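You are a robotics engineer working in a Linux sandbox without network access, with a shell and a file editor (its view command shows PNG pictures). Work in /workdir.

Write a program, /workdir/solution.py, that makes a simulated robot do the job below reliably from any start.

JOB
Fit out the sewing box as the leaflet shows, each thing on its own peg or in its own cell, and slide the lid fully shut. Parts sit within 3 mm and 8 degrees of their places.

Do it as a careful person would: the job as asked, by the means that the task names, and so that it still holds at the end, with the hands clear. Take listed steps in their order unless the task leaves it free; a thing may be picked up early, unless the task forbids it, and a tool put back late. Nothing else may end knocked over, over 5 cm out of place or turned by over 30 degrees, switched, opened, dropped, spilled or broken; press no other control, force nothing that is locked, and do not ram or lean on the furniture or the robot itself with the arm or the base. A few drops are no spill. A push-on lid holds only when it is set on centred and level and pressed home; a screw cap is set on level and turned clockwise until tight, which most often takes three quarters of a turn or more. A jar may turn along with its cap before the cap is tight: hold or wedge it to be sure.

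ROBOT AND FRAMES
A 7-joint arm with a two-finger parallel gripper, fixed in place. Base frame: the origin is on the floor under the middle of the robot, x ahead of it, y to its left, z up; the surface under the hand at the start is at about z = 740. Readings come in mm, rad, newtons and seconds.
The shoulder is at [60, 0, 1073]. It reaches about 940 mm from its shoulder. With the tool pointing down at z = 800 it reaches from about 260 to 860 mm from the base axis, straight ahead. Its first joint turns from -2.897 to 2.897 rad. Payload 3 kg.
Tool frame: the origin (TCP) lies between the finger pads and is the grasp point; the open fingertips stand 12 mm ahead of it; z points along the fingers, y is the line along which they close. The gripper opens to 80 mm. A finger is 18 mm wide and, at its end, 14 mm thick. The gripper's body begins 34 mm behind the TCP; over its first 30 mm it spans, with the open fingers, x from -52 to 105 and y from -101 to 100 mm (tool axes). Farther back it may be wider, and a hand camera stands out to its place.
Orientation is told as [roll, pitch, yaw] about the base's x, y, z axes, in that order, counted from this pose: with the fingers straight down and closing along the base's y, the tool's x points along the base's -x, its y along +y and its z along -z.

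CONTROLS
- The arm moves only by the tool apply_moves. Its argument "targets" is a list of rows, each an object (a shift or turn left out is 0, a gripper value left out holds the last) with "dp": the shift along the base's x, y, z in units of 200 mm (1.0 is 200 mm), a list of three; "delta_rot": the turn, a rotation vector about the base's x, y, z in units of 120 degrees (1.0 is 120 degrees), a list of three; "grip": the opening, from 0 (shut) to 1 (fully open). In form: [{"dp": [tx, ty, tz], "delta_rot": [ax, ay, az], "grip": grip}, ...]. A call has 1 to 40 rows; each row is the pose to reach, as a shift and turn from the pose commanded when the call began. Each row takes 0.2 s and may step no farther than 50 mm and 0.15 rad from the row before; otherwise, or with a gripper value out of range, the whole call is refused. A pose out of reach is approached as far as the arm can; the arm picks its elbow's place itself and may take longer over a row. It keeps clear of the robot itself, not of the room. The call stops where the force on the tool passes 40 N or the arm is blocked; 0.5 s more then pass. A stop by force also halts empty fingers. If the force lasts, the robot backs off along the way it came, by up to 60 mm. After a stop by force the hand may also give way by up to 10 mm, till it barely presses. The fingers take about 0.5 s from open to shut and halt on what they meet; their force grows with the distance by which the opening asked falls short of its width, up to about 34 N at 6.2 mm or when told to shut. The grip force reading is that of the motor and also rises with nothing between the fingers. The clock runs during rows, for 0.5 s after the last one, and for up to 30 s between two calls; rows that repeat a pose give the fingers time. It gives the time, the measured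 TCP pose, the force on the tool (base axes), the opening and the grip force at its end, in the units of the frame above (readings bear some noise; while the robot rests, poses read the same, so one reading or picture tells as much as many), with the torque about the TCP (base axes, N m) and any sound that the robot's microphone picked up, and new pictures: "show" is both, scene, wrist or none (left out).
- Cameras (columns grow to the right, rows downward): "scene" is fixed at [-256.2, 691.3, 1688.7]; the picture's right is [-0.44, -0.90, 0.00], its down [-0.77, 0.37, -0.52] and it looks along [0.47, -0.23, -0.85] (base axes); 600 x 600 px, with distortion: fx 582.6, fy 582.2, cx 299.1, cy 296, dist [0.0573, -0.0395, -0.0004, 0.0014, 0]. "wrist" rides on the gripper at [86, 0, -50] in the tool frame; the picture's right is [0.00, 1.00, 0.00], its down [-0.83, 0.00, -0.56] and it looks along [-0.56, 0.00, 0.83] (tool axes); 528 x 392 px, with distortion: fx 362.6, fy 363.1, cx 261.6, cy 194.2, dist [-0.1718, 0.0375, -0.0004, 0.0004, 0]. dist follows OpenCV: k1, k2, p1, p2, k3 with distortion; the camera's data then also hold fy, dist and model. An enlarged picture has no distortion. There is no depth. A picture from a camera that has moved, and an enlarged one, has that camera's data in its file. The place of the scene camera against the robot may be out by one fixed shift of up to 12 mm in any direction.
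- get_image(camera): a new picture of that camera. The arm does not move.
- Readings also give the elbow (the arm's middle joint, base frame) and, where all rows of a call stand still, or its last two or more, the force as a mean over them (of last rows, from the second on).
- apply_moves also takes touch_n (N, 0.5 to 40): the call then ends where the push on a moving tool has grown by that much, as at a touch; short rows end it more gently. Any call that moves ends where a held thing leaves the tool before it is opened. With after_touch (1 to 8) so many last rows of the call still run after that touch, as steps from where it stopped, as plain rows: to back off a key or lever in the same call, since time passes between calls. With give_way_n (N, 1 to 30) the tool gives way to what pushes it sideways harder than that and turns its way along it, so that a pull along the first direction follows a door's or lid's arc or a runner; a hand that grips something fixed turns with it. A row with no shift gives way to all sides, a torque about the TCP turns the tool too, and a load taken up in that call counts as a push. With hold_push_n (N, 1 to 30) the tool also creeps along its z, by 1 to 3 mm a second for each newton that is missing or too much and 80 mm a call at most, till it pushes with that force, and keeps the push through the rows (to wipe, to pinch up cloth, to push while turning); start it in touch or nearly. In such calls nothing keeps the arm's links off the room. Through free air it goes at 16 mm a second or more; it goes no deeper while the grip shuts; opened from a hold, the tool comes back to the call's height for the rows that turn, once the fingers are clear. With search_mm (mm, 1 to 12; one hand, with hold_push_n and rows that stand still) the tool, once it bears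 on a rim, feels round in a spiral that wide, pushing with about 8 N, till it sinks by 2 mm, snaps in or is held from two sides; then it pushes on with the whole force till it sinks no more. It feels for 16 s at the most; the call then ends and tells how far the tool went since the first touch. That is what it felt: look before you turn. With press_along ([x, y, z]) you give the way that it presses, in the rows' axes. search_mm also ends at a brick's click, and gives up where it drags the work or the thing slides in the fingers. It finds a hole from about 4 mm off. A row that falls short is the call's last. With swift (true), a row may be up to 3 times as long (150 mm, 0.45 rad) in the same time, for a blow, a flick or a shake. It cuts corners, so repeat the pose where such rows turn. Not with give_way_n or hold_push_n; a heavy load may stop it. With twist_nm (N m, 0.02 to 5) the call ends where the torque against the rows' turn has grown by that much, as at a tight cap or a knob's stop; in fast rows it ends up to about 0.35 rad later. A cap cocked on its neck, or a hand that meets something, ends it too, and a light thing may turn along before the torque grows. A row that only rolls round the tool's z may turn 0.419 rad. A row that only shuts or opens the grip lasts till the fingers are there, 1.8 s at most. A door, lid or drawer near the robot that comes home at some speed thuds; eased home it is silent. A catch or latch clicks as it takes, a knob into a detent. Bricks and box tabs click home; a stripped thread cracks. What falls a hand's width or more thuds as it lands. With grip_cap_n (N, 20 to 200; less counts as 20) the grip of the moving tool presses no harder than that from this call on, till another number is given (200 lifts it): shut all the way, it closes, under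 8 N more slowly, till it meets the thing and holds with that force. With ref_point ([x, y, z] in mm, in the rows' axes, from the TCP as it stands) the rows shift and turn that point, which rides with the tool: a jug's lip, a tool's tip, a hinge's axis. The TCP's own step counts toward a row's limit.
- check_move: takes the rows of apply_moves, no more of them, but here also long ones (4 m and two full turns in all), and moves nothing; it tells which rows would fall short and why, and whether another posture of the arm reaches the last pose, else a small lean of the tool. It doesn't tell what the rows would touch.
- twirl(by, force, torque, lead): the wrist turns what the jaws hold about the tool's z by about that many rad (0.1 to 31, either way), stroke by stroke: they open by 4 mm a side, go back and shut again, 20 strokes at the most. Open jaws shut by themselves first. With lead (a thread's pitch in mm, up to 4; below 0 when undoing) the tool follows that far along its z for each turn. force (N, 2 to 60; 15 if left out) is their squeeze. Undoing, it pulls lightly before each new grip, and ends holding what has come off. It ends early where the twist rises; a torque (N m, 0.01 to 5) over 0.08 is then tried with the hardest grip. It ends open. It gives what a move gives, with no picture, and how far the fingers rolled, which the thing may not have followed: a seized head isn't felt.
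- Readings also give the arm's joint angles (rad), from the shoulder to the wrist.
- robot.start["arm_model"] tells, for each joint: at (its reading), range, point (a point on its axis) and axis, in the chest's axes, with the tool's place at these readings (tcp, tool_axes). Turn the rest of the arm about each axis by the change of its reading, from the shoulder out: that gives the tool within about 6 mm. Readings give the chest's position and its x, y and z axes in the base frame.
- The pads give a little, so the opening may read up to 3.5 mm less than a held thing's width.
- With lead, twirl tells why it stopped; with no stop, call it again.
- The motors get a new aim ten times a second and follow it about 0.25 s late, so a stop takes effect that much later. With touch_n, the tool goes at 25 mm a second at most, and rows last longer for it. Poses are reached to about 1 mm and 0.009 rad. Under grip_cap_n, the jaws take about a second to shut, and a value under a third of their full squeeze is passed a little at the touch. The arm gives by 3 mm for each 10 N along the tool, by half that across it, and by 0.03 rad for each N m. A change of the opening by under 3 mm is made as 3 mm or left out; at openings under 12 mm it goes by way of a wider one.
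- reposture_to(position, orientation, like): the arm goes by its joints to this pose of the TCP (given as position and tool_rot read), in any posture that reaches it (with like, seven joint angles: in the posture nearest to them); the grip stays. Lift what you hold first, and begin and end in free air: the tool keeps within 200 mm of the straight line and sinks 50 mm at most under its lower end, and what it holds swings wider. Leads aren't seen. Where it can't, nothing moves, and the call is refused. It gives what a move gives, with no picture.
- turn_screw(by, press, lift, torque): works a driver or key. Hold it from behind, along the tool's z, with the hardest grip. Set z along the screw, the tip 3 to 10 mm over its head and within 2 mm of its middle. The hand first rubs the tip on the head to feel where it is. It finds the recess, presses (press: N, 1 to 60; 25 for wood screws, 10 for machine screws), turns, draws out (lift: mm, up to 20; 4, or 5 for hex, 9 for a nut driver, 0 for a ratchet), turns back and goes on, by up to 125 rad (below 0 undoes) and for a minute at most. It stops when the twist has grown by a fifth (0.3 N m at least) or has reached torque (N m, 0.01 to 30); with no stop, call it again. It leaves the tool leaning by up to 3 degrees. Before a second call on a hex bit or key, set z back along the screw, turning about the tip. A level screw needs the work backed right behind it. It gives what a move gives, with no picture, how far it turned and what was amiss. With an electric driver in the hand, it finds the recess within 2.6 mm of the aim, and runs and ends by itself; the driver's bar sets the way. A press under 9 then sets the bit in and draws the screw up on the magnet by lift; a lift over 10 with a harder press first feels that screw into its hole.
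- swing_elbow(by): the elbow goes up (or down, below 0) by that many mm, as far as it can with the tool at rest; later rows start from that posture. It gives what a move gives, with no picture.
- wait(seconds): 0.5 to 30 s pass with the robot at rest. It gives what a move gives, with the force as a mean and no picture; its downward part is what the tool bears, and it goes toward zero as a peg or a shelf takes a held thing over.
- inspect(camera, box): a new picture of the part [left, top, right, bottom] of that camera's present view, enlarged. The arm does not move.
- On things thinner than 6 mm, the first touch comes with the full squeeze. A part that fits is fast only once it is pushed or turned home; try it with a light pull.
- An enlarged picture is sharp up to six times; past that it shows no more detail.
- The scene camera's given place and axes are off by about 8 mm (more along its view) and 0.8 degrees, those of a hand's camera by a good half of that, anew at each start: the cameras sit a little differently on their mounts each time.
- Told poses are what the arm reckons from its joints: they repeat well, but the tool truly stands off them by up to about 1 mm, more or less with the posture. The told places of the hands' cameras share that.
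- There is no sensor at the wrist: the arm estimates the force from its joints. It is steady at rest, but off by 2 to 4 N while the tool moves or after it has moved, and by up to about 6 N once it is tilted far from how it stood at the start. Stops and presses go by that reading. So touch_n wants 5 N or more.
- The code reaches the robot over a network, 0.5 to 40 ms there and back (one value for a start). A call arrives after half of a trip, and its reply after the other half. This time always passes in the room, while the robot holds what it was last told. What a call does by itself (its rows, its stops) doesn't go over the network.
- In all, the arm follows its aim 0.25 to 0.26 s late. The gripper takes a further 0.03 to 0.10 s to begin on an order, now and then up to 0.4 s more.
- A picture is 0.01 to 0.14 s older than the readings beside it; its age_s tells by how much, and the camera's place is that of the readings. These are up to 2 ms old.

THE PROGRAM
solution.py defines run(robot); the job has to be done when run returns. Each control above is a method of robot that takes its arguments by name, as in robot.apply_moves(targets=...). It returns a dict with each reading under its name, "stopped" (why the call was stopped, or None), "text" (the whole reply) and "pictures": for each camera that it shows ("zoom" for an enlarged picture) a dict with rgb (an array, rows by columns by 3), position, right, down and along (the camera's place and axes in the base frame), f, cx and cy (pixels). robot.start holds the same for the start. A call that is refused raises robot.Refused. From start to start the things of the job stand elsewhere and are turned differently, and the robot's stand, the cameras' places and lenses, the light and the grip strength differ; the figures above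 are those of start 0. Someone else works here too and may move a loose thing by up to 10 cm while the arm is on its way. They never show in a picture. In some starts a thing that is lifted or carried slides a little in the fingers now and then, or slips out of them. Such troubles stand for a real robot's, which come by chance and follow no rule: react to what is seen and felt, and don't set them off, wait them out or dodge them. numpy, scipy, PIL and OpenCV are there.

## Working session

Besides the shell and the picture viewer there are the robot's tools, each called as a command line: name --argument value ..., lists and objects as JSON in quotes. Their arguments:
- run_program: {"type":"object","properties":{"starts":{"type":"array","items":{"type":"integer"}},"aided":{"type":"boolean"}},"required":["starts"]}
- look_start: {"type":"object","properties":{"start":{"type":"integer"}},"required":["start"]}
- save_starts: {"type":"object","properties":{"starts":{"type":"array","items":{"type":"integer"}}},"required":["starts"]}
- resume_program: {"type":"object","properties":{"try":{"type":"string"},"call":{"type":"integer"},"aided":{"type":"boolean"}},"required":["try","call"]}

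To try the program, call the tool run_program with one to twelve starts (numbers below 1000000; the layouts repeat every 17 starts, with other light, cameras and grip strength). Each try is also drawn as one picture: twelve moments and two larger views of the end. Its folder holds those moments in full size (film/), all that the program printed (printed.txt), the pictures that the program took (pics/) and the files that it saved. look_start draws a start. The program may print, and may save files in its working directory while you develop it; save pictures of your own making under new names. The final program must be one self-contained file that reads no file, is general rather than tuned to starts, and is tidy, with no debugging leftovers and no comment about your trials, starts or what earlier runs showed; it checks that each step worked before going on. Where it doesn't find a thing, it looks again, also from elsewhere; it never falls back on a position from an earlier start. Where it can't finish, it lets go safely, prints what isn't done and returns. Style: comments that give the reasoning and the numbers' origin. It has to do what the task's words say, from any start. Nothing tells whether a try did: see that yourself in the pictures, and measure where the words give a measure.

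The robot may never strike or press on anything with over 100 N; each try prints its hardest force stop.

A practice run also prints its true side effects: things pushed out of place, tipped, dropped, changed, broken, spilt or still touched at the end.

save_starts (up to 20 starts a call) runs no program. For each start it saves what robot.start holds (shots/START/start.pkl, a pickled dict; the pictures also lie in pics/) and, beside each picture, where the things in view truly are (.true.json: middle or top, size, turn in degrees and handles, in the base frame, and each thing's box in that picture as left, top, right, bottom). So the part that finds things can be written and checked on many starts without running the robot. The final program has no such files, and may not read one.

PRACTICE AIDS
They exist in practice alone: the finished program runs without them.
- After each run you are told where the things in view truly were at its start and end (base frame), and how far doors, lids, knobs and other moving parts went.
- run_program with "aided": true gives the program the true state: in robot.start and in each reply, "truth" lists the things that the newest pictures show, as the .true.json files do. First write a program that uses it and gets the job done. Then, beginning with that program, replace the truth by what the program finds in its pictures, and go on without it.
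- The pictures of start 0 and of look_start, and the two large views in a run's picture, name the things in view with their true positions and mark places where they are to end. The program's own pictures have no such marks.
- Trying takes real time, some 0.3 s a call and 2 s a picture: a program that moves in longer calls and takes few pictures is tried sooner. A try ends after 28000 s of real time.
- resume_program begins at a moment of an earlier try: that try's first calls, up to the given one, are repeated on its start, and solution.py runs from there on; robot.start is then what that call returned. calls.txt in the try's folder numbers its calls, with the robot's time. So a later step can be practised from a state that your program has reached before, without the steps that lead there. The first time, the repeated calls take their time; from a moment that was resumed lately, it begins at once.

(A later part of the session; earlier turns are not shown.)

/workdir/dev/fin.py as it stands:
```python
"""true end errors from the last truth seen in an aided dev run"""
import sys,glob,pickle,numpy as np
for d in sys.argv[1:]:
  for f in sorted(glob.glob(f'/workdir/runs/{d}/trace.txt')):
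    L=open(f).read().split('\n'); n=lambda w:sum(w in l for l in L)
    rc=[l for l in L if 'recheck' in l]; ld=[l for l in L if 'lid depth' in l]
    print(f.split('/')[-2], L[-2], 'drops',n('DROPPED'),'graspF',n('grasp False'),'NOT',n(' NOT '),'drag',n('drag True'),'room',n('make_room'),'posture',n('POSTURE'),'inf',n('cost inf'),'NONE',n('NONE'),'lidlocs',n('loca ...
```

run_program --starts '[51,53,54,55,58,59]' --aided true

```text
start 51: the program ran to its end; ended at 901 s after 369 calls; force stops 0; side effects: none; picture: runs/028_start51/film.png
truly, at the start (base frame, mm): walnut sewing box middle [352.0, 571.0, 778.0], turned -45.0 degrees; long divider middle [45.0, 808.0, 757.0], turned -136.0 degrees; short divider middle [147.0, 719.0, 772.0], turned 45.0 degrees; short divider middle [183.0, 684.0, 772.0], turned 45.0 degrees; pink silk reel middle [584.0, 426.0, 766.0], turned -177.0 degrees; orange silk reel middle [483.0, 467.0, 766.0], turned 160.0 degrees; green silk reel middle [521.0, 532.0, 766.0], turned 132.0 degrees; purple silk reel middle [556.0, 488.0, 766.0], turned 133.0 degrees; brass thimble middle [694.0, 485.0, 750.0], turned -154.0 degrees; bobbin block middle [44.0, 526.0, 763.0], turned -111.0 degrees; cream bobbin middle [477.0, 342.0, 755.0], turned -30.0 degrees; cream bobbin middle [364.0, 229.0, 755.0], turned -158.0 degrees; cream bobbin middle [277.0, 282.0, 755.0], turned 14.0 degrees; cream bobbin middle [321.0, 257.0, 755.0], turned 167.0 degrees; red pincushion middle [-68.0, 618.0, 767.0], turned -21.0 degrees; round tape measure middle [465.0, 176.0, 758.0], turned 50.0 degrees
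truly, at the end (base frame, mm): walnut sewing box middle [351.0, 571.0, 778.0], turned -44.0 degrees; long divider middle [-67.0, 840.0, 745.0], turned -13.0 degrees; short divider middle [306.0, 577.0, 771.0], turned 46.0 degrees; short divider middle [240.0, 640.0, 787.0], turned -44.0 degrees; purple silk reel middle [556.0, 488.0, 766.0], turned 133.0 degrees; brass thimble middle [694.0, 485.0, 750.0], turned -154.0 degrees; bobbin block middle [44.0, 526.0, 763.0], turned -111.0 degrees; cream bobbin middle [477.0, 342.0, 755.0], turned -30.0 degrees; cream bobbin middle [364.0, 229.0, 755.0], turned -158.0 degrees; cream bobbin middle [277.0, 282.0, 755.0], turned 14.0 degrees; cream bobbin middle [321.0, 257.0, 755.0], turned 167.0 degrees; red pincushion middle [-68.0, 618.0, 767.0], turned -21.0 degrees; round tape measure middle [465.0, 176.0, 758.0], turned 50.0 degrees; clear sliding lid middle [225.0, 439.0, 760.0], turned -45.0 degrees; divider holder middle [79.0, 881.0, 754.0], turned 90.0 degrees; yellow baby t-shirt middle [121.0, 1047.0, 772.0], its own corners (two of the hem, then the upper outer ends) [[135.0, 1107.0, 742.0], [128.0, 1065.0, 742.0], [34.0, 1028.0, 746.0], [217.0, 1015.0, 741.0]], the middle of its top edge [102.0, 959.0, 748.0], 24% lying open
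Not done: the long divider is not seen in its place; the short divider is not seen in its place; the lid is not shut

start 53: the program ran to its end; ended at 333 s after 135 calls; force stops 0; side effects: none; picture: runs/028_start53/film.png
truly, at the start (base frame, mm): walnut sewing box middle [460.0, 531.0, 778.0], turned -45.0 degrees; long divider middle [190.0, 725.0, 766.0], turned -115.0 degrees; short divider middle [257.0, 681.0, 772.0], turned 45.0 degrees; short divider middle [292.0, 646.0, 772.0], turned 45.0 degrees; pink silk reel middle [601.0, 341.0, 766.0], turned 157.0 degrees; orange silk reel middle [786.0, 407.0, 757.0], turned 26.0 degrees; green silk reel middle [634.0, 424.0, 766.0], turned -128.0 degrees; purple silk reel middle [649.0, 475.0, 766.0], turned -148.0 degrees; brass thimble middle [737.0, 471.0, 750.0], turned 13.0 degrees; bobbin block middle [156.0, 537.0, 763.0], turned -154.0 degrees; cream bobbin middle [270.0, 540.0, 755.0], turned -18.0 degrees; cream bobbin middle [535.0, 257.0, 755.0], turned 69.0 degrees; cream bobbin middle [372.0, 210.0, 749.0], turned -43.0 degrees; cream bobbin middle [534.0, 364.0, 755.0], turned 71.0 degrees; red pincushion middle [66.0, 630.0, 767.0], turned 153.0 degrees; round tape measure middle [421.0, 259.0, 758.0], turned 40.0 degrees
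truly, at the end (base frame, mm): walnut sewing box middle [481.0, 515.0, 778.0], turned -46.0 degrees; long divider middle [457.0, 535.0, 785.0], turned -35.0 degrees; short divider middle [302.0, 602.0, 759.0], turned 7.0 degrees; short divider middle [457.0, 304.0, 751.0], turned -1.0 degrees; pink silk reel middle [601.0, 341.0, 766.0], turned 157.0 degrees; orange silk reel middle [786.0, 407.0, 757.0], turned 26.0 degrees; green silk reel middle [634.0, 424.0, 766.0], turned -128.0 degrees; purple silk reel middle [649.0, 475.0, 766.0], turned -148.0 degrees; brass thimble middle [737.0, 471.0, 750.0], turned 13.0 degrees; bobbin block middle [156.0, 537.0, 763.0], turned -154.0 degrees; cream bobbin middle [270.0, 540.0, 755.0], turned -18.0 degrees; cream bobbin middle [535.0, 257.0, 755.0], turned 69.0 degrees; cream bobbin middle [372.0, 210.0, 749.0], turned -43.0 degrees; cream bobbin middle [534.0, 364.0, 755.0], turned 71.0 degrees; red pincushion middle [66.0, 630.0, 767.0], turned 153.0 degrees; round tape measure middle [421.0, 259.0, 758.0], turned 40.0 degrees
Not done: the long divider is not seen in its place; the short divider is not seen in its place; the short divider is not seen in its place; the lid is not shut

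start 54: the program ran to its end; ended at 345 s after 172 calls; force stops 0; side effects: none; picture: runs/028_start54/film.png
truly, at the start (base frame, mm): walnut sewing box middle [460.0, 531.0, 778.0], turned -45.0 degrees; long divider middle [223.0, 715.0, 772.0], turned 45.0 degrees; short divider middle [257.0, 681.0, 772.0], turned 45.0 degrees; short divider middle [292.0, 646.0, 772.0], turned 45.0 degrees; pink silk reel middle [588.0, 574.0, 757.0], turned 151.0 degrees; orange silk reel middle [720.0, 455.0, 757.0], turned -47.0 degrees; green silk reel middle [787.0, 360.0, 757.0], turned -32.0 degrees; purple silk reel middle [551.0, 620.0, 752.0], turned -37.0 degrees; brass thimble middle [703.0, 373.0, 759.0], turned -127.0 degrees; bobbin block middle [171.0, 512.0, 763.0], turned 73.0 degrees; cream bobbin middle [483.0, 250.0, 755.0], turned 127.0 degrees; cream bobbin middle [550.0, 356.0, 755.0], turned -53.0 degrees; cream bobbin middle [503.0, 302.0, 755.0], turned 71.0 degrees; cream bobbin middle [439.0, 227.0, 755.0], turned -16.0 degrees; red pincushion middle [116.0, 752.0, 758.0], turned -29.0 degrees; round tape measure middle [573.0, 160.0, 758.0], turned 164.0 degrees
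truly, at the end (base frame, mm): walnut sewing box middle [460.0, 530.0, 778.0], turned -45.0 degrees; long divider middle [468.0, 539.0, 771.0], turned -45.0 degrees; short divider middle [414.0, 537.0, 771.0], turned 45.0 degrees; short divider middle [466.0, 484.0, 771.0], turned -135.0 degrees; pink silk reel middle [588.0, 574.0, 757.0], turned 151.0 degrees; orange silk reel middle [720.0, 455.0, 757.0], turned -47.0 degrees; green silk reel middle [787.0, 360.0, 757.0], turned -32.0 degrees; purple silk reel middle [551.0, 620.0, 752.0], turned -37.0 degrees; brass thimble middle [703.0, 373.0, 759.0], turned -127.0 degrees; bobbin block middle [171.0, 512.0, 763.0], turned 73.0 degrees; cream bobbin middle [483.0, 250.0, 755.0], turned 127.0 degrees; cream bobbin middle [550.0, 356.0, 755.0], turned -53.0 degrees; cream bobbin middle [503.0, 302.0, 755.0], turned 71.0 degrees; cream bobbin middle [439.0, 227.0, 755.0], turned -16.0 degrees; red pincushion middle [116.0, 752.0, 758.0], turned -29.0 degrees; round tape measure middle [573.0, 160.0, 758.0], turned 164.0 degrees
Done: all parts are in place and the lid is shut.

start 55: the program ran to its end; ended at 2967 s after 1200 calls; force stops 0; side effects: none; picture: runs/028_start55/film.png
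truly, at the start (base frame, mm): walnut sewing box middle [460.0, 460.0, 778.0], turned -45.0 degrees; long divider middle [223.0, 644.0, 772.0], turned 45.0 degrees; short divider middle [257.0, 610.0, 772.0], turned 45.0 degrees; short divider middle [292.0, 575.0, 772.0], turned 45.0 degrees; pink silk reel middle [586.0, 340.0, 766.0], turned 42.0 degrees; orange silk reel middle [666.0, 410.0, 757.0], turned -121.0 degrees; green silk reel middle [757.0, 330.0, 757.0], turned -98.0 degrees; purple silk reel middle [834.0, 349.0, 757.0], turned 65.0 degrees; brass thimble middle [750.0, 271.0, 759.0], turned -30.0 degrees; bobbin block middle [201.0, 486.0, 763.0], turned -92.0 degrees; cream bobbin middle [503.0, 289.0, 755.0], turned -111.0 degrees; cream bobbin middle [421.0, 170.0, 755.0], turned -162.0 degrees; cream bobbin middle [564.0, 103.0, 755.0], turned -159.0 degrees; cream bobbin middle [503.0, 19.0, 749.0], turned -51.0 degrees; red pincushion middle [84.0, 668.0, 758.0], turned -58.0 degrees; round tape measure middle [512.0, 137.0, 758.0], turned -109.0 degrees
truly, at the end (base frame, mm): walnut sewing box middle [442.0, 432.0, 778.0], turned -51.0 degrees; long divider middle [432.0, 459.0, 789.0], turned -40.0 degrees; short divider middle [399.0, 444.0, 756.0], turned -52.0 degrees; short divider middle [611.0, 228.0, 766.0], turned 0.0 degrees; pink silk reel middle [586.0, 340.0, 766.0], turned 42.0 degrees; orange silk reel middle [666.0, 410.0, 757.0], turned -121.0 degrees; green silk reel middle [757.0, 330.0, 757.0], turned -98.0 degrees; purple silk reel middle [834.0, 349.0, 757.0], turned 65.0 degrees; brass thimble middle [750.0, 271.0, 759.0], turned -30.0 degrees; bobbin block middle [201.0, 487.0, 763.0], turned -92.0 degrees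; cream bobbin middle [422.0, 170.0, 755.0], turned -162.0 degrees; cream bobbin middle [564.0, 103.0, 755.0], turned -159.0 degrees; cream bobbin middle [503.0, 19.0, 749.0], turned -51.0 degrees; red pincushion middle [84.0, 668.0, 758.0], turned -58.0 degrees; round tape measure middle [512.0, 137.0, 758.0], turned -109.0 degrees; clear sliding lid middle [329.0, 327.0, 760.0], turned -47.0 degrees
Not done: the long divider is not seen in its place; the short divider is not seen in its place; the short divider is not seen in its place; the lid is not shut

start 58: the program ran to its end; ended at 589 s after 263 calls; force stops 0; side effects: none; picture: runs/028_start58/film.png
truly, at the start (base frame, mm): walnut sewing box middle [814.0, 121.0, 778.0], turned -93.0 degrees; long divider middle [785.0, 401.0, 766.0], turned -89.0 degrees; short divider middle [713.0, 400.0, 772.0], turned 0.0 degrees; short divider middle [713.0, 350.0, 772.0], turned 0.0 degrees; pink silk reel middle [900.0, -99.0, 757.0], turned 61.0 degrees; orange silk reel middle [800.0, -195.0, 766.0], turned -55.0 degrees; green silk reel middle [816.0, -56.0, 766.0], turned -139.0 degrees; purple silk reel middle [755.0, -71.0, 766.0], turned 156.0 degrees; brass thimble middle [862.0, -38.0, 750.0], turned 130.0 degrees; bobbin block middle [505.0, 357.0, 763.0], turned -14.0 degrees; cream bobbin middle [550.0, -218.0, 750.0], turned -154.0 degrees; cream bobbin middle [509.0, -93.0, 755.0], turned -137.0 degrees; cream bobbin middle [570.0, -102.0, 755.0], turned -87.0 degrees; cream bobbin middle [470.0, -3.0, 751.0], turned 39.0 degrees; red pincushion middle [645.0, 493.0, 767.0], turned -176.0 degrees; round tape measure middle [474.0, -153.0, 757.0], turned 168.0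 degrees
truly, at the end (base frame, mm): walnut sewing box middle [813.0, 122.0, 778.0], turned -93.0 degrees; long divider middle [782.0, 323.0, 782.0], turned -94.0 degrees; short divider middle [787.0, 160.0, 771.0], turned -3.0 degrees; short divider middle [712.0, 401.0, 794.0], turned -42.0 degrees; pink silk reel middle [900.0, -99.0, 757.0], turned 61.0 degrees; orange silk reel middle [800.0, -195.0, 766.0], turned -55.0 degrees; green silk reel middle [816.0, -56.0, 766.0], turned -139.0 degrees; purple silk reel middle [755.0, -71.0, 766.0], turned 156.0 degrees; bobbin block middle [505.0, 357.0, 763.0], turned -14.0 degrees; cream bobbin middle [550.0, -218.0, 750.0], turned -155.0 degrees; cream bobbin middle [509.0, -93.0, 755.0], turned -137.0 degrees; cream bobbin middle [570.0, -102.0, 755.0], turned -87.0 degrees; cream bobbin middle [470.0, -3.0, 750.0], turned 38.0 degrees; red pincushion middle [645.0, 493.0, 767.0], turned -176.0 degrees; round tape measure middle [474.0, -153.0, 757.0], turned 168.0 degrees; clear sliding lid middle [568.0, 148.0, 760.0], turned -90.0 degrees
Not done: the long divider is not seen in its place; the short divider is not seen in its place; the lid is not shut

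start 59: the program ran to its end; ended at 390 s after 199 calls; force stops 0; side effects: none; picture: runs/028_start59/film.png
truly, at the start (base frame, mm): walnut sewing box middle [390.0, 602.0, 778.0], turned -45.0 degrees; long divider middle [243.0, 829.0, 766.0], turned -50.0 degrees; short divider middle [186.0, 752.0, 772.0], turned 45.0 degrees; short divider middle [221.0, 716.0, 772.0], turned 45.0 degrees; pink silk reel middle [606.0, 453.0, 766.0], turned 179.0 degrees; orange silk reel middle [556.0, 414.0, 766.0], turned -93.0 degrees; green silk reel middle [720.0, 388.0, 752.0], turned -135.0 degrees; purple silk reel middle [628.0, 547.0, 752.0], turned -42.0 degrees; brass thimble middle [719.0, 507.0, 750.0], turned -84.0 degrees; bobbin block middle [148.0, 605.0, 763.0], turned -108.0 degrees; cream bobbin middle [273.0, 323.0, 751.0], turned 131.0 degrees; cream bobbin middle [455.0, 453.0, 755.0], turned 93.0 degrees; cream bobbin middle [382.0, 365.0, 755.0], turned 57.0 degrees; cream bobbin middle [324.0, 259.0, 749.0], turned -36.0 degrees; red pincushion middle [17.0, 758.0, 764.0], turned 74.0 degrees; round tape measure middle [430.0, 337.0, 758.0], turned -34.0 degrees
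truly, at the end (base frame, mm): walnut sewing box middle [387.0, 600.0, 778.0], turned -44.0 degrees; long divider middle [395.0, 610.0, 771.0], turned -44.0 degrees; short divider middle [395.0, 555.0, 771.0], turned 46.0 degrees; short divider middle [341.0, 606.0, 771.0], turned 46.0 degrees; orange silk reel middle [556.0, 414.0, 766.0], turned -93.0 degrees; bobbin block middle [149.0, 605.0, 763.0], turned -108.0 degrees; cream bobbin middle [273.0, 323.0, 751.0], turned 130.0 degrees; cream bobbin middle [455.0, 453.0, 755.0], turned 93.0 degrees; cream bobbin middle [382.0, 365.0, 755.0], turned 57.0 degrees; cream bobbin middle [324.0, 259.0, 749.0], turned -36.0 degrees; red pincushion middle [17.0, 758.0, 764.0], turned 74.0 degrees; round tape measure middle [430.0, 337.0, 758.0], turned -34.0 degrees; clear sliding lid middle [262.0, 471.0, 760.0], turned -45.0 degrees; blue project board middle [327.0, 540.0, 744.0], turned -45.0 degrees; sewing box leaflet middle [530.0, 833.0, 873.0], turned -42.0 degrees; divider holder middle [186.0, 752.0, 758.0], turned -45.0 degrees
Done: all parts are in place and the lid is shut.
```

```bash
cd /workdir && ls && wc -l src/*.py && python3 dev/fin.py '028_*' | cut -c1-250
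```

```text
build.py
dev
exp
meas
mont.py
pics
runs
shots
solution.py
src
src_016
src_017
src_019
start0
trace.txt
v
    88 src/a_head.py
   283 src/b_shapes.py
   327 src/c_vision.py
   393 src/d_things.py
   252 src/e_arm.py
   362 src/f_bench.py
   598 src/g_job.py
  2303 total
028_start51 [901s p142] end cpu 338s mem 334 MB drops 5 graspF 2 NOT 0 drag 0 room 4 posture 1 inf 4 NONE 0 lidlocs 0 | max 466.7 None
028_start53 [333s p50] end cpu 137s mem 294 MB drops 3 graspF 0 NOT 0 drag 0 room 7 posture 0 inf 7 NONE 0 lidlocs 0 | max 169.1 None
028_start54 [345s p54] end cpu 94s mem 245 MB drops 3 graspF 0 NOT 0 drag 0 room 0 posture 0 inf 0 NONE 0 lidlocs 0 | max 1.4 None
028_start55 [2967s p386] end cpu 1208s mem 382 MB drops 3 graspF 0 NOT 0 drag 0 room 3 posture 1 inf 3 NONE 2 lidlocs 0 | max inf None
028_start58 [589s p92] end cpu 183s mem 315 MB drops 3 graspF 0 NOT 0 drag 0 room 4 posture 0 inf 4 NONE 0 lidlocs 0 | max 306.0 None
028_start59 [390s p60] end cpu 86s mem 246 MB drops 3 graspF 0 NOT 0 drag 0 room 0 posture 0 inf 0 NONE 0 lidlocs 0 | max 0.9 None
```

```bash
cd /workdir && cat src/a_head.py src/b_shapes.py
```

```text
"""Fit out the sewing box as its leaflet shows and slide the lid shut.

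Every thing is known by its shape.  The wrist camera is first calibrated on
the box; then each part is found by colour and outline, taken, measured again
in the fingers, and set in.  A part that lies on its side or too far out is
first stood up on a free spot of the board.  After each step a new picture has
to show the part in its place, or the step is done again.

Lengths are in mm and poses are 4 x 4 matrices.  Sizes are those of the kit's
parts, measured in enlarged pictures.
"""
import contextlib
import itertools
from functools import cached_property, lru_cache

import cv2
import numpy as np
from numpy.linalg import inv, norm
from scipy.spatial.transform import Rotation

X, Y, Z = np.eye(3)
DOWN = np.diag([-1.0, 1, -1, 1])        # the tool's axes when its orientation reads zero
TIP = 12.0                              # the fingertips stand so far ahead of the TCP
RANDOM = np.random.default_rng(0)


# ---------------------------------------------------------------- geometry

def shift(x=0.0, y=0.0, z=0.0):
    pose = np.eye(4)
    pose[:3, 3] = x, y, z
    return pose


def turn(axis, degrees):
    pose = np.eye(4)
    pose[:3, :3] = Rotation.from_rotvec(np.radians(degrees) * axis).as_matrix()
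    return pose


def frame(x_axis, y_axis, z_axis, origin):
    """A pose from its axes, which are squared up as they may be rounded."""
    pose = shift(*origin)
    pose[:3, :3] = Rotation.from_matrix(np.c_[x_axis, y_axis, z_axis]).as_matrix()
    return pose


def carry(pose, points):
    return np.asarray(points, float) @ pose[:3, :3].T + pose[:3, 3]


def nudge(pose, step, about):
    """The pose shifted by step[:3] and turned by step[3:] (rad) about a point."""
    move = np.eye(4)
    move[:3, :3] = Rotation.from_rotvec(step[3:]).as_matrix()
    move[:3, 3] = about + step[:3] - move[:3, :3] @ about
    return move @ pose


def unit(v):
    v = np.asarray(v, float)
    return v / (norm(v, axis=-1, keepdims=True) + 1e-12)


def rotvec(start, end):
    return Rotation.from_matrix(end[:3, :3] @ start[:3, :3].T).as_rotvec()


def angle(a, b):
    return np.degrees(np.arccos(np.clip(unit(a) @ unit(b), -1, 1)))


def heading(v):
    return np.degrees(np.arctan2(v[1], v[0]))


def wrap(degrees):
    return (degrees + 180) % 360 - 180


def ramp(values, zero, one):
    return np.clip((values - zero) / (one - zero), 0, 1)


def grid(*axes):
    return np.stack(np.meshgrid(*axes, indexing="ij"), -1).reshape(-1, len(axes))


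# ------------------------------------------------------------------ shapes

class Shape:
    """A thing as bricks and turned bodies, with z = 0 at its foot and z up.

    Edges are kept as samples: point, direction, the normals of the two faces
    that meet there, and whether the edge shows when both faces do.
    """

    def __init__(self, step):
        self.step = step
        self.edges = np.zeros((0, 13))
        self.flanks = np.zeros((0, 5))      # x, y, radius, z, slope on turned bodies
        self.solids = np.zeros((0, 7))      # low corner, high corner, 1 if round

    def line(self, a, b, face, other, sharp=True):
        a, b = np.array(a, float), np.array(b, float)
        count = max(1, round(norm(b - a) / self.step))
        points = a + np.outer((np.arange(count) + 0.5) / count, b - a)
        rest = np.tile(np.r_[unit(b - a), face, other, sharp], (count, 1))
        self.edges = np.vstack([self.edges, np.c_[points, rest]])
        return self

    def ring(self, radius, z, at=(0, 0), face=(0, 1), other=(0, 1), sharp=True):
        """A circle; its faces' normals are given as (outward, upward)."""
        count = max(10, round(2 * np.pi * radius / self.step))
        t = np.arange(count) * 2 * np.pi / count
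        out = np.c_[np.cos(t), np.sin(t), 0 * t]
        samples = np.c_[radius * out + [*at, z], np.cross(Z, out), face[0] * out + face[1] * Z,
                        other[0] * out + other[1] * Z, np.full(count, sharp)]
        self.edges = np.vstack([self.edges, samples])
        return self

    def solid(self, xs, ys, zs, is_round=False):
        spans = np.sort([xs, ys, zs])
        self.solids = np.vstack([self.solids, np.r_[spans[:, 0], spans[:, 1], is_round]])
        return self

    def brick(self, xs, ys, zs):
        spans, axes = np.sort([xs, ys, zs]).astype(float), np.eye(3)
        for i, p, q in itertools.product(range(3), (0, 1), (0, 1)):
            j, k = (i + 1) % 3, (i + 2) % 3
            base = spans[j, p] * axes[j] + spans[k, q] * axes[k]
            self.line(base + spans[i, 0] * axes[i], base + spans[i, 1] * axes[i],
                      (2 * p - 1) * axes[j], (2 * q - 1) * axes[k])
        return self.solid(xs, ys, zs)

    def rib(self, place, foot, top):
        """One side of a groove for a divider; place(across, out, z) tells where it stands."""
        origin = np.array(place(0, 0, 0))
        across, out = place(1, 0, 0) - origin, place(0, 1, 0) - origin
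        section = [(2.85, foot), (6.75, foot), (6.75, top), (4.3, top), (2.85, top - 4)]
        faces = [-Z, across, Z, unit(1.45 * Z - 4 * across), -across]
        for i, (a, z) in enumerate(section):
            b, next_z = section[(i + 1) % 5]
            self.line(place(a, 5, z), place(b, 5, next_z), out, faces[i])
            self.line(place(a, 0, z), place(a, 5, z), faces[i - 1], faces[i], i < 4)
        for a, z in ((2.85, top - 4), (4.3, top)):
            self.solid(*np.c_[place(a, 0, foot), place(6.75, 5, z)])
        return self

    def lathe(self, profile, at=(0, 0), smooth=()):
        """A turned body from (radius, z) points, foot first; smooth ones are no creases."""
        faces = [(0, -1)]
        for (r0, z0), (r1, z1) in itertools.pairwise(profile):
            faces.append(unit([z1 - z0, r0 - r1]))
            if z1 > z0:
                count = max(1, round((z1 - z0) / self.step))
                self.flanks = np.vstack([self.flanks] + [
                    [*at, r0 + t * (r1 - r0), z0 + t * (z1 - z0), (r1 - r0) / (z1 - z0)]
                    for t in (np.arange(count) + 0.5) / count])
                r = min(r0, r1)
                self.solid((at[0] - r, at[0] + r), (at[1] - r, at[1] + r), (z0, z1), True)
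        faces.append((0, 1))
        for i, (radius, z) in enumerate(profile):
            self.ring(radius, z, at, faces[i], faces[i + 1], i not in smooth)
        return self

    @cached_property
    def middle(self):
        return (self.solids[:, :3].min(0) + self.solids[:, 3:6].max(0)) / 2

    @cached_property
    def radius(self):
        return norm(self.solids[:, 3:6].max(0) - self.middle)

    @cached_property
    def core(self):
        """Points well inside, which show the thing's colour from every side."""
        sizes = self.solids[:, 3:6] - self.solids[:, :3]
        picks = RANDOM.choice(len(sizes), 400, p=sizes.prod(1) / sizes.prod(1).sum())
        room = np.maximum(sizes[picks] / 2 - 1.5, 0)
        room[:, :2] *= np.where(self.solids[picks, 6:] > 0, 0.7, 1)
        return self.solids[picks, :3] + sizes[picks] / 2 + room * RANDOM.uniform(-1, 1, (400, 3))

    @cached_property
    def skin(self):
        """About 60 points spread over its surface, for testing the room round it."""
        bricks = [grid(*np.linspace(s[:3], s[3:6], 3).T) for s in self.solids if not s[6]]
        points = np.vstack([self.edges[:, :3], *bricks])
        picks = [points[0]]
        while len(picks) < 60:
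            picks.append(points[norm(points[:, None] - picks, axis=2).min(1).argmax()])
        return np.array(picks)

    def distance(self, points, most):
        """How far each point is from the shape (below 0 inside it), up to most."""
        gaps = np.full(len(points), float(most))
        low, high = self.solids[:, :3] - most, self.solids[:, 3:6] + most
        near = np.nonzero(((points > low.min(0)) & (points < high.max(0))).all(1))[0]
        if not len(near):
            return gaps
        x, y, z = points[near].T
        close = ((low < points[near].max(0)) & (high > points[near].min(0))).all(1)
        for x0, y0, z0, x1, y1, z1, is_round in self.solids[close]:
            a, b, c = np.maximum(x0 - x, x - x1), np.maximum(y0 - y, y - y1), np.maximum(z0 - z, z - z1)
            if is_round:
                a, b = np.hypot(x - (x0 + x1) / 2, y - (y0 + y1) / 2) - (x1 - x0) / 2, -np.inf
            outside = np.sqrt(sum(np.maximum(d, 0) ** 2 for d in (a, b, c)))
            gaps[near] = np.minimum(gaps[near], outside + np.minimum(np.maximum(np.maximum(a, b), c), 0))
        return gaps

    @lru_cache(maxsize=3000)
    def sketch(self, direction):
        """A few samples of the outline from a rounded direction, for a quick search."""
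        points, ways, _ = self.outline(self.middle + 300 * unit(direction))
        few = RANDOM.permutation(len(points))[:int(60 + self.radius)]
        return np.array([points[few], points[few] + 0.1 * ways[few]])

    def spans(self, points, ways, skin):
        """Where each line enters and leaves each solid, shrunk by skin."""
        low, high = self.solids[:, :3] + skin, self.solids[:, 3:6] - skin
        ways = np.where(abs(ways) < 1e-6, 1e-6, ways)
        enter, leave = -np.inf, np.inf
        for i in range(3):
            a = (low[:, i] - points[:, i, None]) / ways[:, i, None]
            b = (high[:, i] - points[:, i, None]) / ways[:, i, None]
            enter, leave = np.maximum(enter, np.minimum(a, b)), np.minimum(leave, np.maximum(a, b))
        turned = self.solids[:, 6] > 0
        if turned.any():
            off = points[:, None, :2] - (low + high)[turned, :2] / 2
            a = (ways[:, :2] ** 2).sum(1)[:, None]
            b = (off * ways[:, None, :2]).sum(2)
            c = (off ** 2).sum(2) - ((high - low)[turned, 0] / 2) ** 2
            root = np.sqrt(np.maximum(b * b - a * c, 0))
            enter[:, turned] = np.maximum(enter[:, turned], (-b - root) / a)
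            leave[:, turned] = np.minimum(leave[:, turned], (-b + root) / a)
        return enter, leave

    def hides(self, points, eye, skin=0.15):
        enter, leave = self.spans(points, unit(eye - points), skin)
        reach = norm(eye - points, axis=1)[:, None]
        return ((leave > enter + 1e-6) & (leave > 0.6) & (enter < reach)).any(1)

    def outline(self, eye):
        """The edges seen from eye: points, directions, and outward normals,
        which are zero except on the outer contour."""
        e = self.edges
        sight = eye - e[:, :3]
        front, other = (e[:, 6:9] * sight).sum(1) > 0, (e[:, 9:12] * sight).sum(1) > 0
        rows = np.c_[e[:, :6], (e[:, 6:9] + e[:, 9:12]) * (front != other)[:, None]]
        rows = [rows[(front != other) | (front & (e[:, 12] > 0))]]
        # A turned body's contour runs where its surface is edge-on to the eye.
        x, y, r, z, slope = self.flanks.T
        cosine = (r + slope * (eye[2] - z)) / (np.hypot(eye[0] - x, eye[1] - y) + 1e-9)
        for side in (-1, 1):
            t = np.arctan2(eye[1] - y, eye[0] - x) + side * np.arccos(np.clip(cosine, -1, 1))
            c, s = np.cos(t), np.sin(t)
            along = unit(np.c_[slope * c, slope * s, np.ones_like(t)])
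            rows.append(np.c_[x + r * c, y + r * s, z, along, c, s, -slope][abs(cosine) < 1])
        rows = np.vstack(rows)
        enter, leave = self.spans(rows[:, :3], unit(eye - rows[:, :3]), 0.15)
        crossed = leave > enter + 1e-6
        rows[crossed.any(1), 6:] = 0
        rows = rows[~(crossed & (leave > 0.6)).any(1)]
        return rows[:, :3], rows[:, 3:6], rows[:, 6:]


# The box's own frame: x toward the open end, y toward the pegs at the back.
FLOOR, SILL, RIM = 6.0, 49.5, 59.0
PEG_XS, PEG_Y, POST_X, POST_SEAT, PEG_TOP = (-84, -42, 0, 42), 43.0, 84.0, 22.0, 33.7
LONG_Y, SHORT_X, CELL_X, CELL_Y, DIVIDER_HEIGHT = 15.0, 37.0, 74.75, -27.5, 34.0
PINS, BLOCK_TOP, PIN_TOP = [(x, y) for y in (19, -19) for x in (-15.5, 15.5)], 17.0, 29.0
KNOB_X, LID_HALF, MOUTH_X, GROOVE_LENGTH = 48.0, 115.5, 118.0, 232.0
TABLE, BOARD_HALF, BOARD_HEIGHT = 740.0, (360.0, 185.0), 9.0
SLOT_XS, SLOT_FLOOR, SHORT_HALF = (-50, 0, 50), 6.0, 39.5


def box_shape():
    box = Shape(3.0)
    for s in (-1, 1):
        box.line((-118, s * 75.5, RIM), (118, s * 75.5, RIM), Z, s * Y)
        box.line((-110, s * 67.5, RIM), (118, s * 67.5, RIM), Z, -s * Y)
        box.line((-110, s * 67.5, FLOOR), (110, s * 67.5, FLOOR), Z, -s * Y)
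        box.line((s * 110, -67.5, FLOOR), (s * 110, 67.5, FLOOR), Z, -s * X)
        box.line((-118, s * 75.5, 0), (118, s * 75.5, 0), -Z, s * Y)
        box.line((s * 118, -75.5, 0), (s * 118, 75.5, 0), -Z, s * X)
        box.line((118, s * 67.5, RIM), (118, s * 75.5, RIM), Z, X)
        box.line((-114 + s * 4, -67.5, RIM), (-114 + s * 4, 67.5, RIM), Z, s * X)
        box.line((114 + s * 4, -67.5, SILL), (114 + s * 4, 67.5, SILL), Z, s * X)
        box.solid((-118, 118), (s * 67.5, s * 75.5), (0, RIM))
        box.solid((s * 110, s * 118), (-75.5, 75.5), (0, SILL if s > 0 else RIM))
        for t in (-1, 1):
            box.line((t * 118, s * 75.5, 0), (t * 118, s * 75.5, SILL), t * X, s * Y, False)
            box.rib(lambda across, out, z, s=s, t=t: (s * (110 - out), LONG_Y + t * across, z), FLOOR, 39.5)
            box.rib(lambda across, out, z, s=s, t=t: (s * SHORT_X + t * across, out - 67.5, z), FLOOR, 39.5)
    for x in PEG_XS:
        box.lathe([(3, FLOOR), (3, PEG_TOP - 3), (1.8, PEG_TOP)], (x, PEG_Y), smooth=(1,))
    box.lathe([(11, FLOOR), (11, POST_SEAT), (5.5, POST_SEAT), (5.5, 32), (3.5, 36)],
              (POST_X, PEG_Y), smooth=(3,))
    return box.solid((-118, 118), (-75.5, 75.5), (0, FLOOR))


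def spool_shape(flange, thread, height, lip, bore):
    spool = Shape(1.5).lathe([(flange, 0), (flange, lip), (thread, lip), (thread, height - lip),
                              (flange, height - lip), (flange, height)], smooth=(1, 2, 3, 4))
    return spool.ring(bore, height).ring(bore, 0, face=(0, -1), other=(0, -1))


def divider_shape(half, ribs):
    """A 5 mm plate bevelled all round; rib pairs on its -y face open in a funnel at the top."""
    divider, top = Shape(2.5), DIVIDER_HEIGHT
    for s, t in itertools.product((-1, 1), repeat=2):
        z, bevel, corner = top / 2 * (1 + t), unit([0, s * 2.3, t * 0.9]), unit([t, s, 0])
        divider.line((-half, s * 1.6, z), (half, s * 1.6, z), t * Z, bevel)
        divider.line((-half, s * 2.5, z - t * 2.3), (half, s * 2.5, z - t * 2.3), bevel, s * Y)
        divider.line((t * half, s * 1.6, 1), (t * half, s * 1.6, top - 1), t * X, corner, False)
        divider.line((t * (half - 0.9), s * 2.5, 1), (t * (half - 0.9), s * 2.5, top - 1), corner, s * Y, False)
    divider.solid((0.9 - half, half - 0.9), (-2.5, 2.5), (2.3, top - 2.3))
    divider.solid((-half, half), (-1.6, 1.6), (0, top))
    # Seen edge-on, only the four corners tell where it is: they get close samples.
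    divider.step = 0.7
    for s, t in itertools.product((-1, 1), repeat=2):
        divider.line((s * half, -1.4, top / 2 * (1 + t)), (s * half, 1.4, top / 2 * (1 + t)), t * Z, s * X)
    divider.step = 1.5
    for x, side in itertools.product(ribs, (-1, 1)):
        divider.rib(lambda across, out, z, x=x, side=side: (x + side * across, -2.5 - out, z), 0, top - 0.5)
    return divider


def block_shape():
    block = Shape(2.0).brick((-28, 28), (-33, 33), (0, BLOCK_TOP))
    for pin in PINS:
        block.lathe([(2.6, BLOCK_TOP), (2.6, PIN_TOP - 2), (1.7, PIN_TOP)], pin, smooth=(1,))
    return block


def rack_shape():
    rack = Shape(3.0)
    ends = [-70] + [x + side * 3.4 for x in SLOT_XS for side in (-1, 1)] + [70]
    for xs in zip(ends[::2], ends[1::2]):
        rack.brick(xs, (-22, 22), (0, 18.3))
    return rack.solid((-70, 70), (-22, 22), (0, SLOT_FLOOR))


def lid_shape():
    """The clear plate hardly shows: strip and knob tell its pose."""
    lid = Shape(2.0).brick((107.7, LID_HALF), (-66.3, 66.3), (3, 10))
    lid.solid((-LID_HALF, LID_HALF), (-70.7, 70.7), (0, 3))
    return lid.lathe([(8.7, 3), (8.7, 11.4), (11.9, 11.4), (11.9, 22.1), (11, 23.4)],
                     (KNOB_X, 0), smooth=(1, 4))


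def board_shape():
    x, y = BOARD_HALF
    return Shape(1).solid((-x, x), (-y, y), (0, BOARD_HEIGHT))


def thimble_shape():
    thimble = Shape(1.2).lathe([(8.85, 0), (8.85, 3.2), (8.35, 3.2), (7.6, 16), (7, 19), (5, 20.8)],
                               smooth=(1, 2, 3, 4))
    return thimble.ring(7.3, 0, face=(0, -1), other=(0, -1))


def tape_shape():
    return Shape(2.0).lathe([(22, 0), (25, 3), (25, 15), (22, 18)]).ring(7, 18)


def cushion_shape():
    return Shape(2.0).lathe([(24.8, 0), (24.8, 13.7), (22, 13.7), (24.6, 19), (24.2, 24), (22, 29),
                             (16.5, 33), (8, 35.7)], smooth=(2, 3, 4, 5, 6, 7))
```

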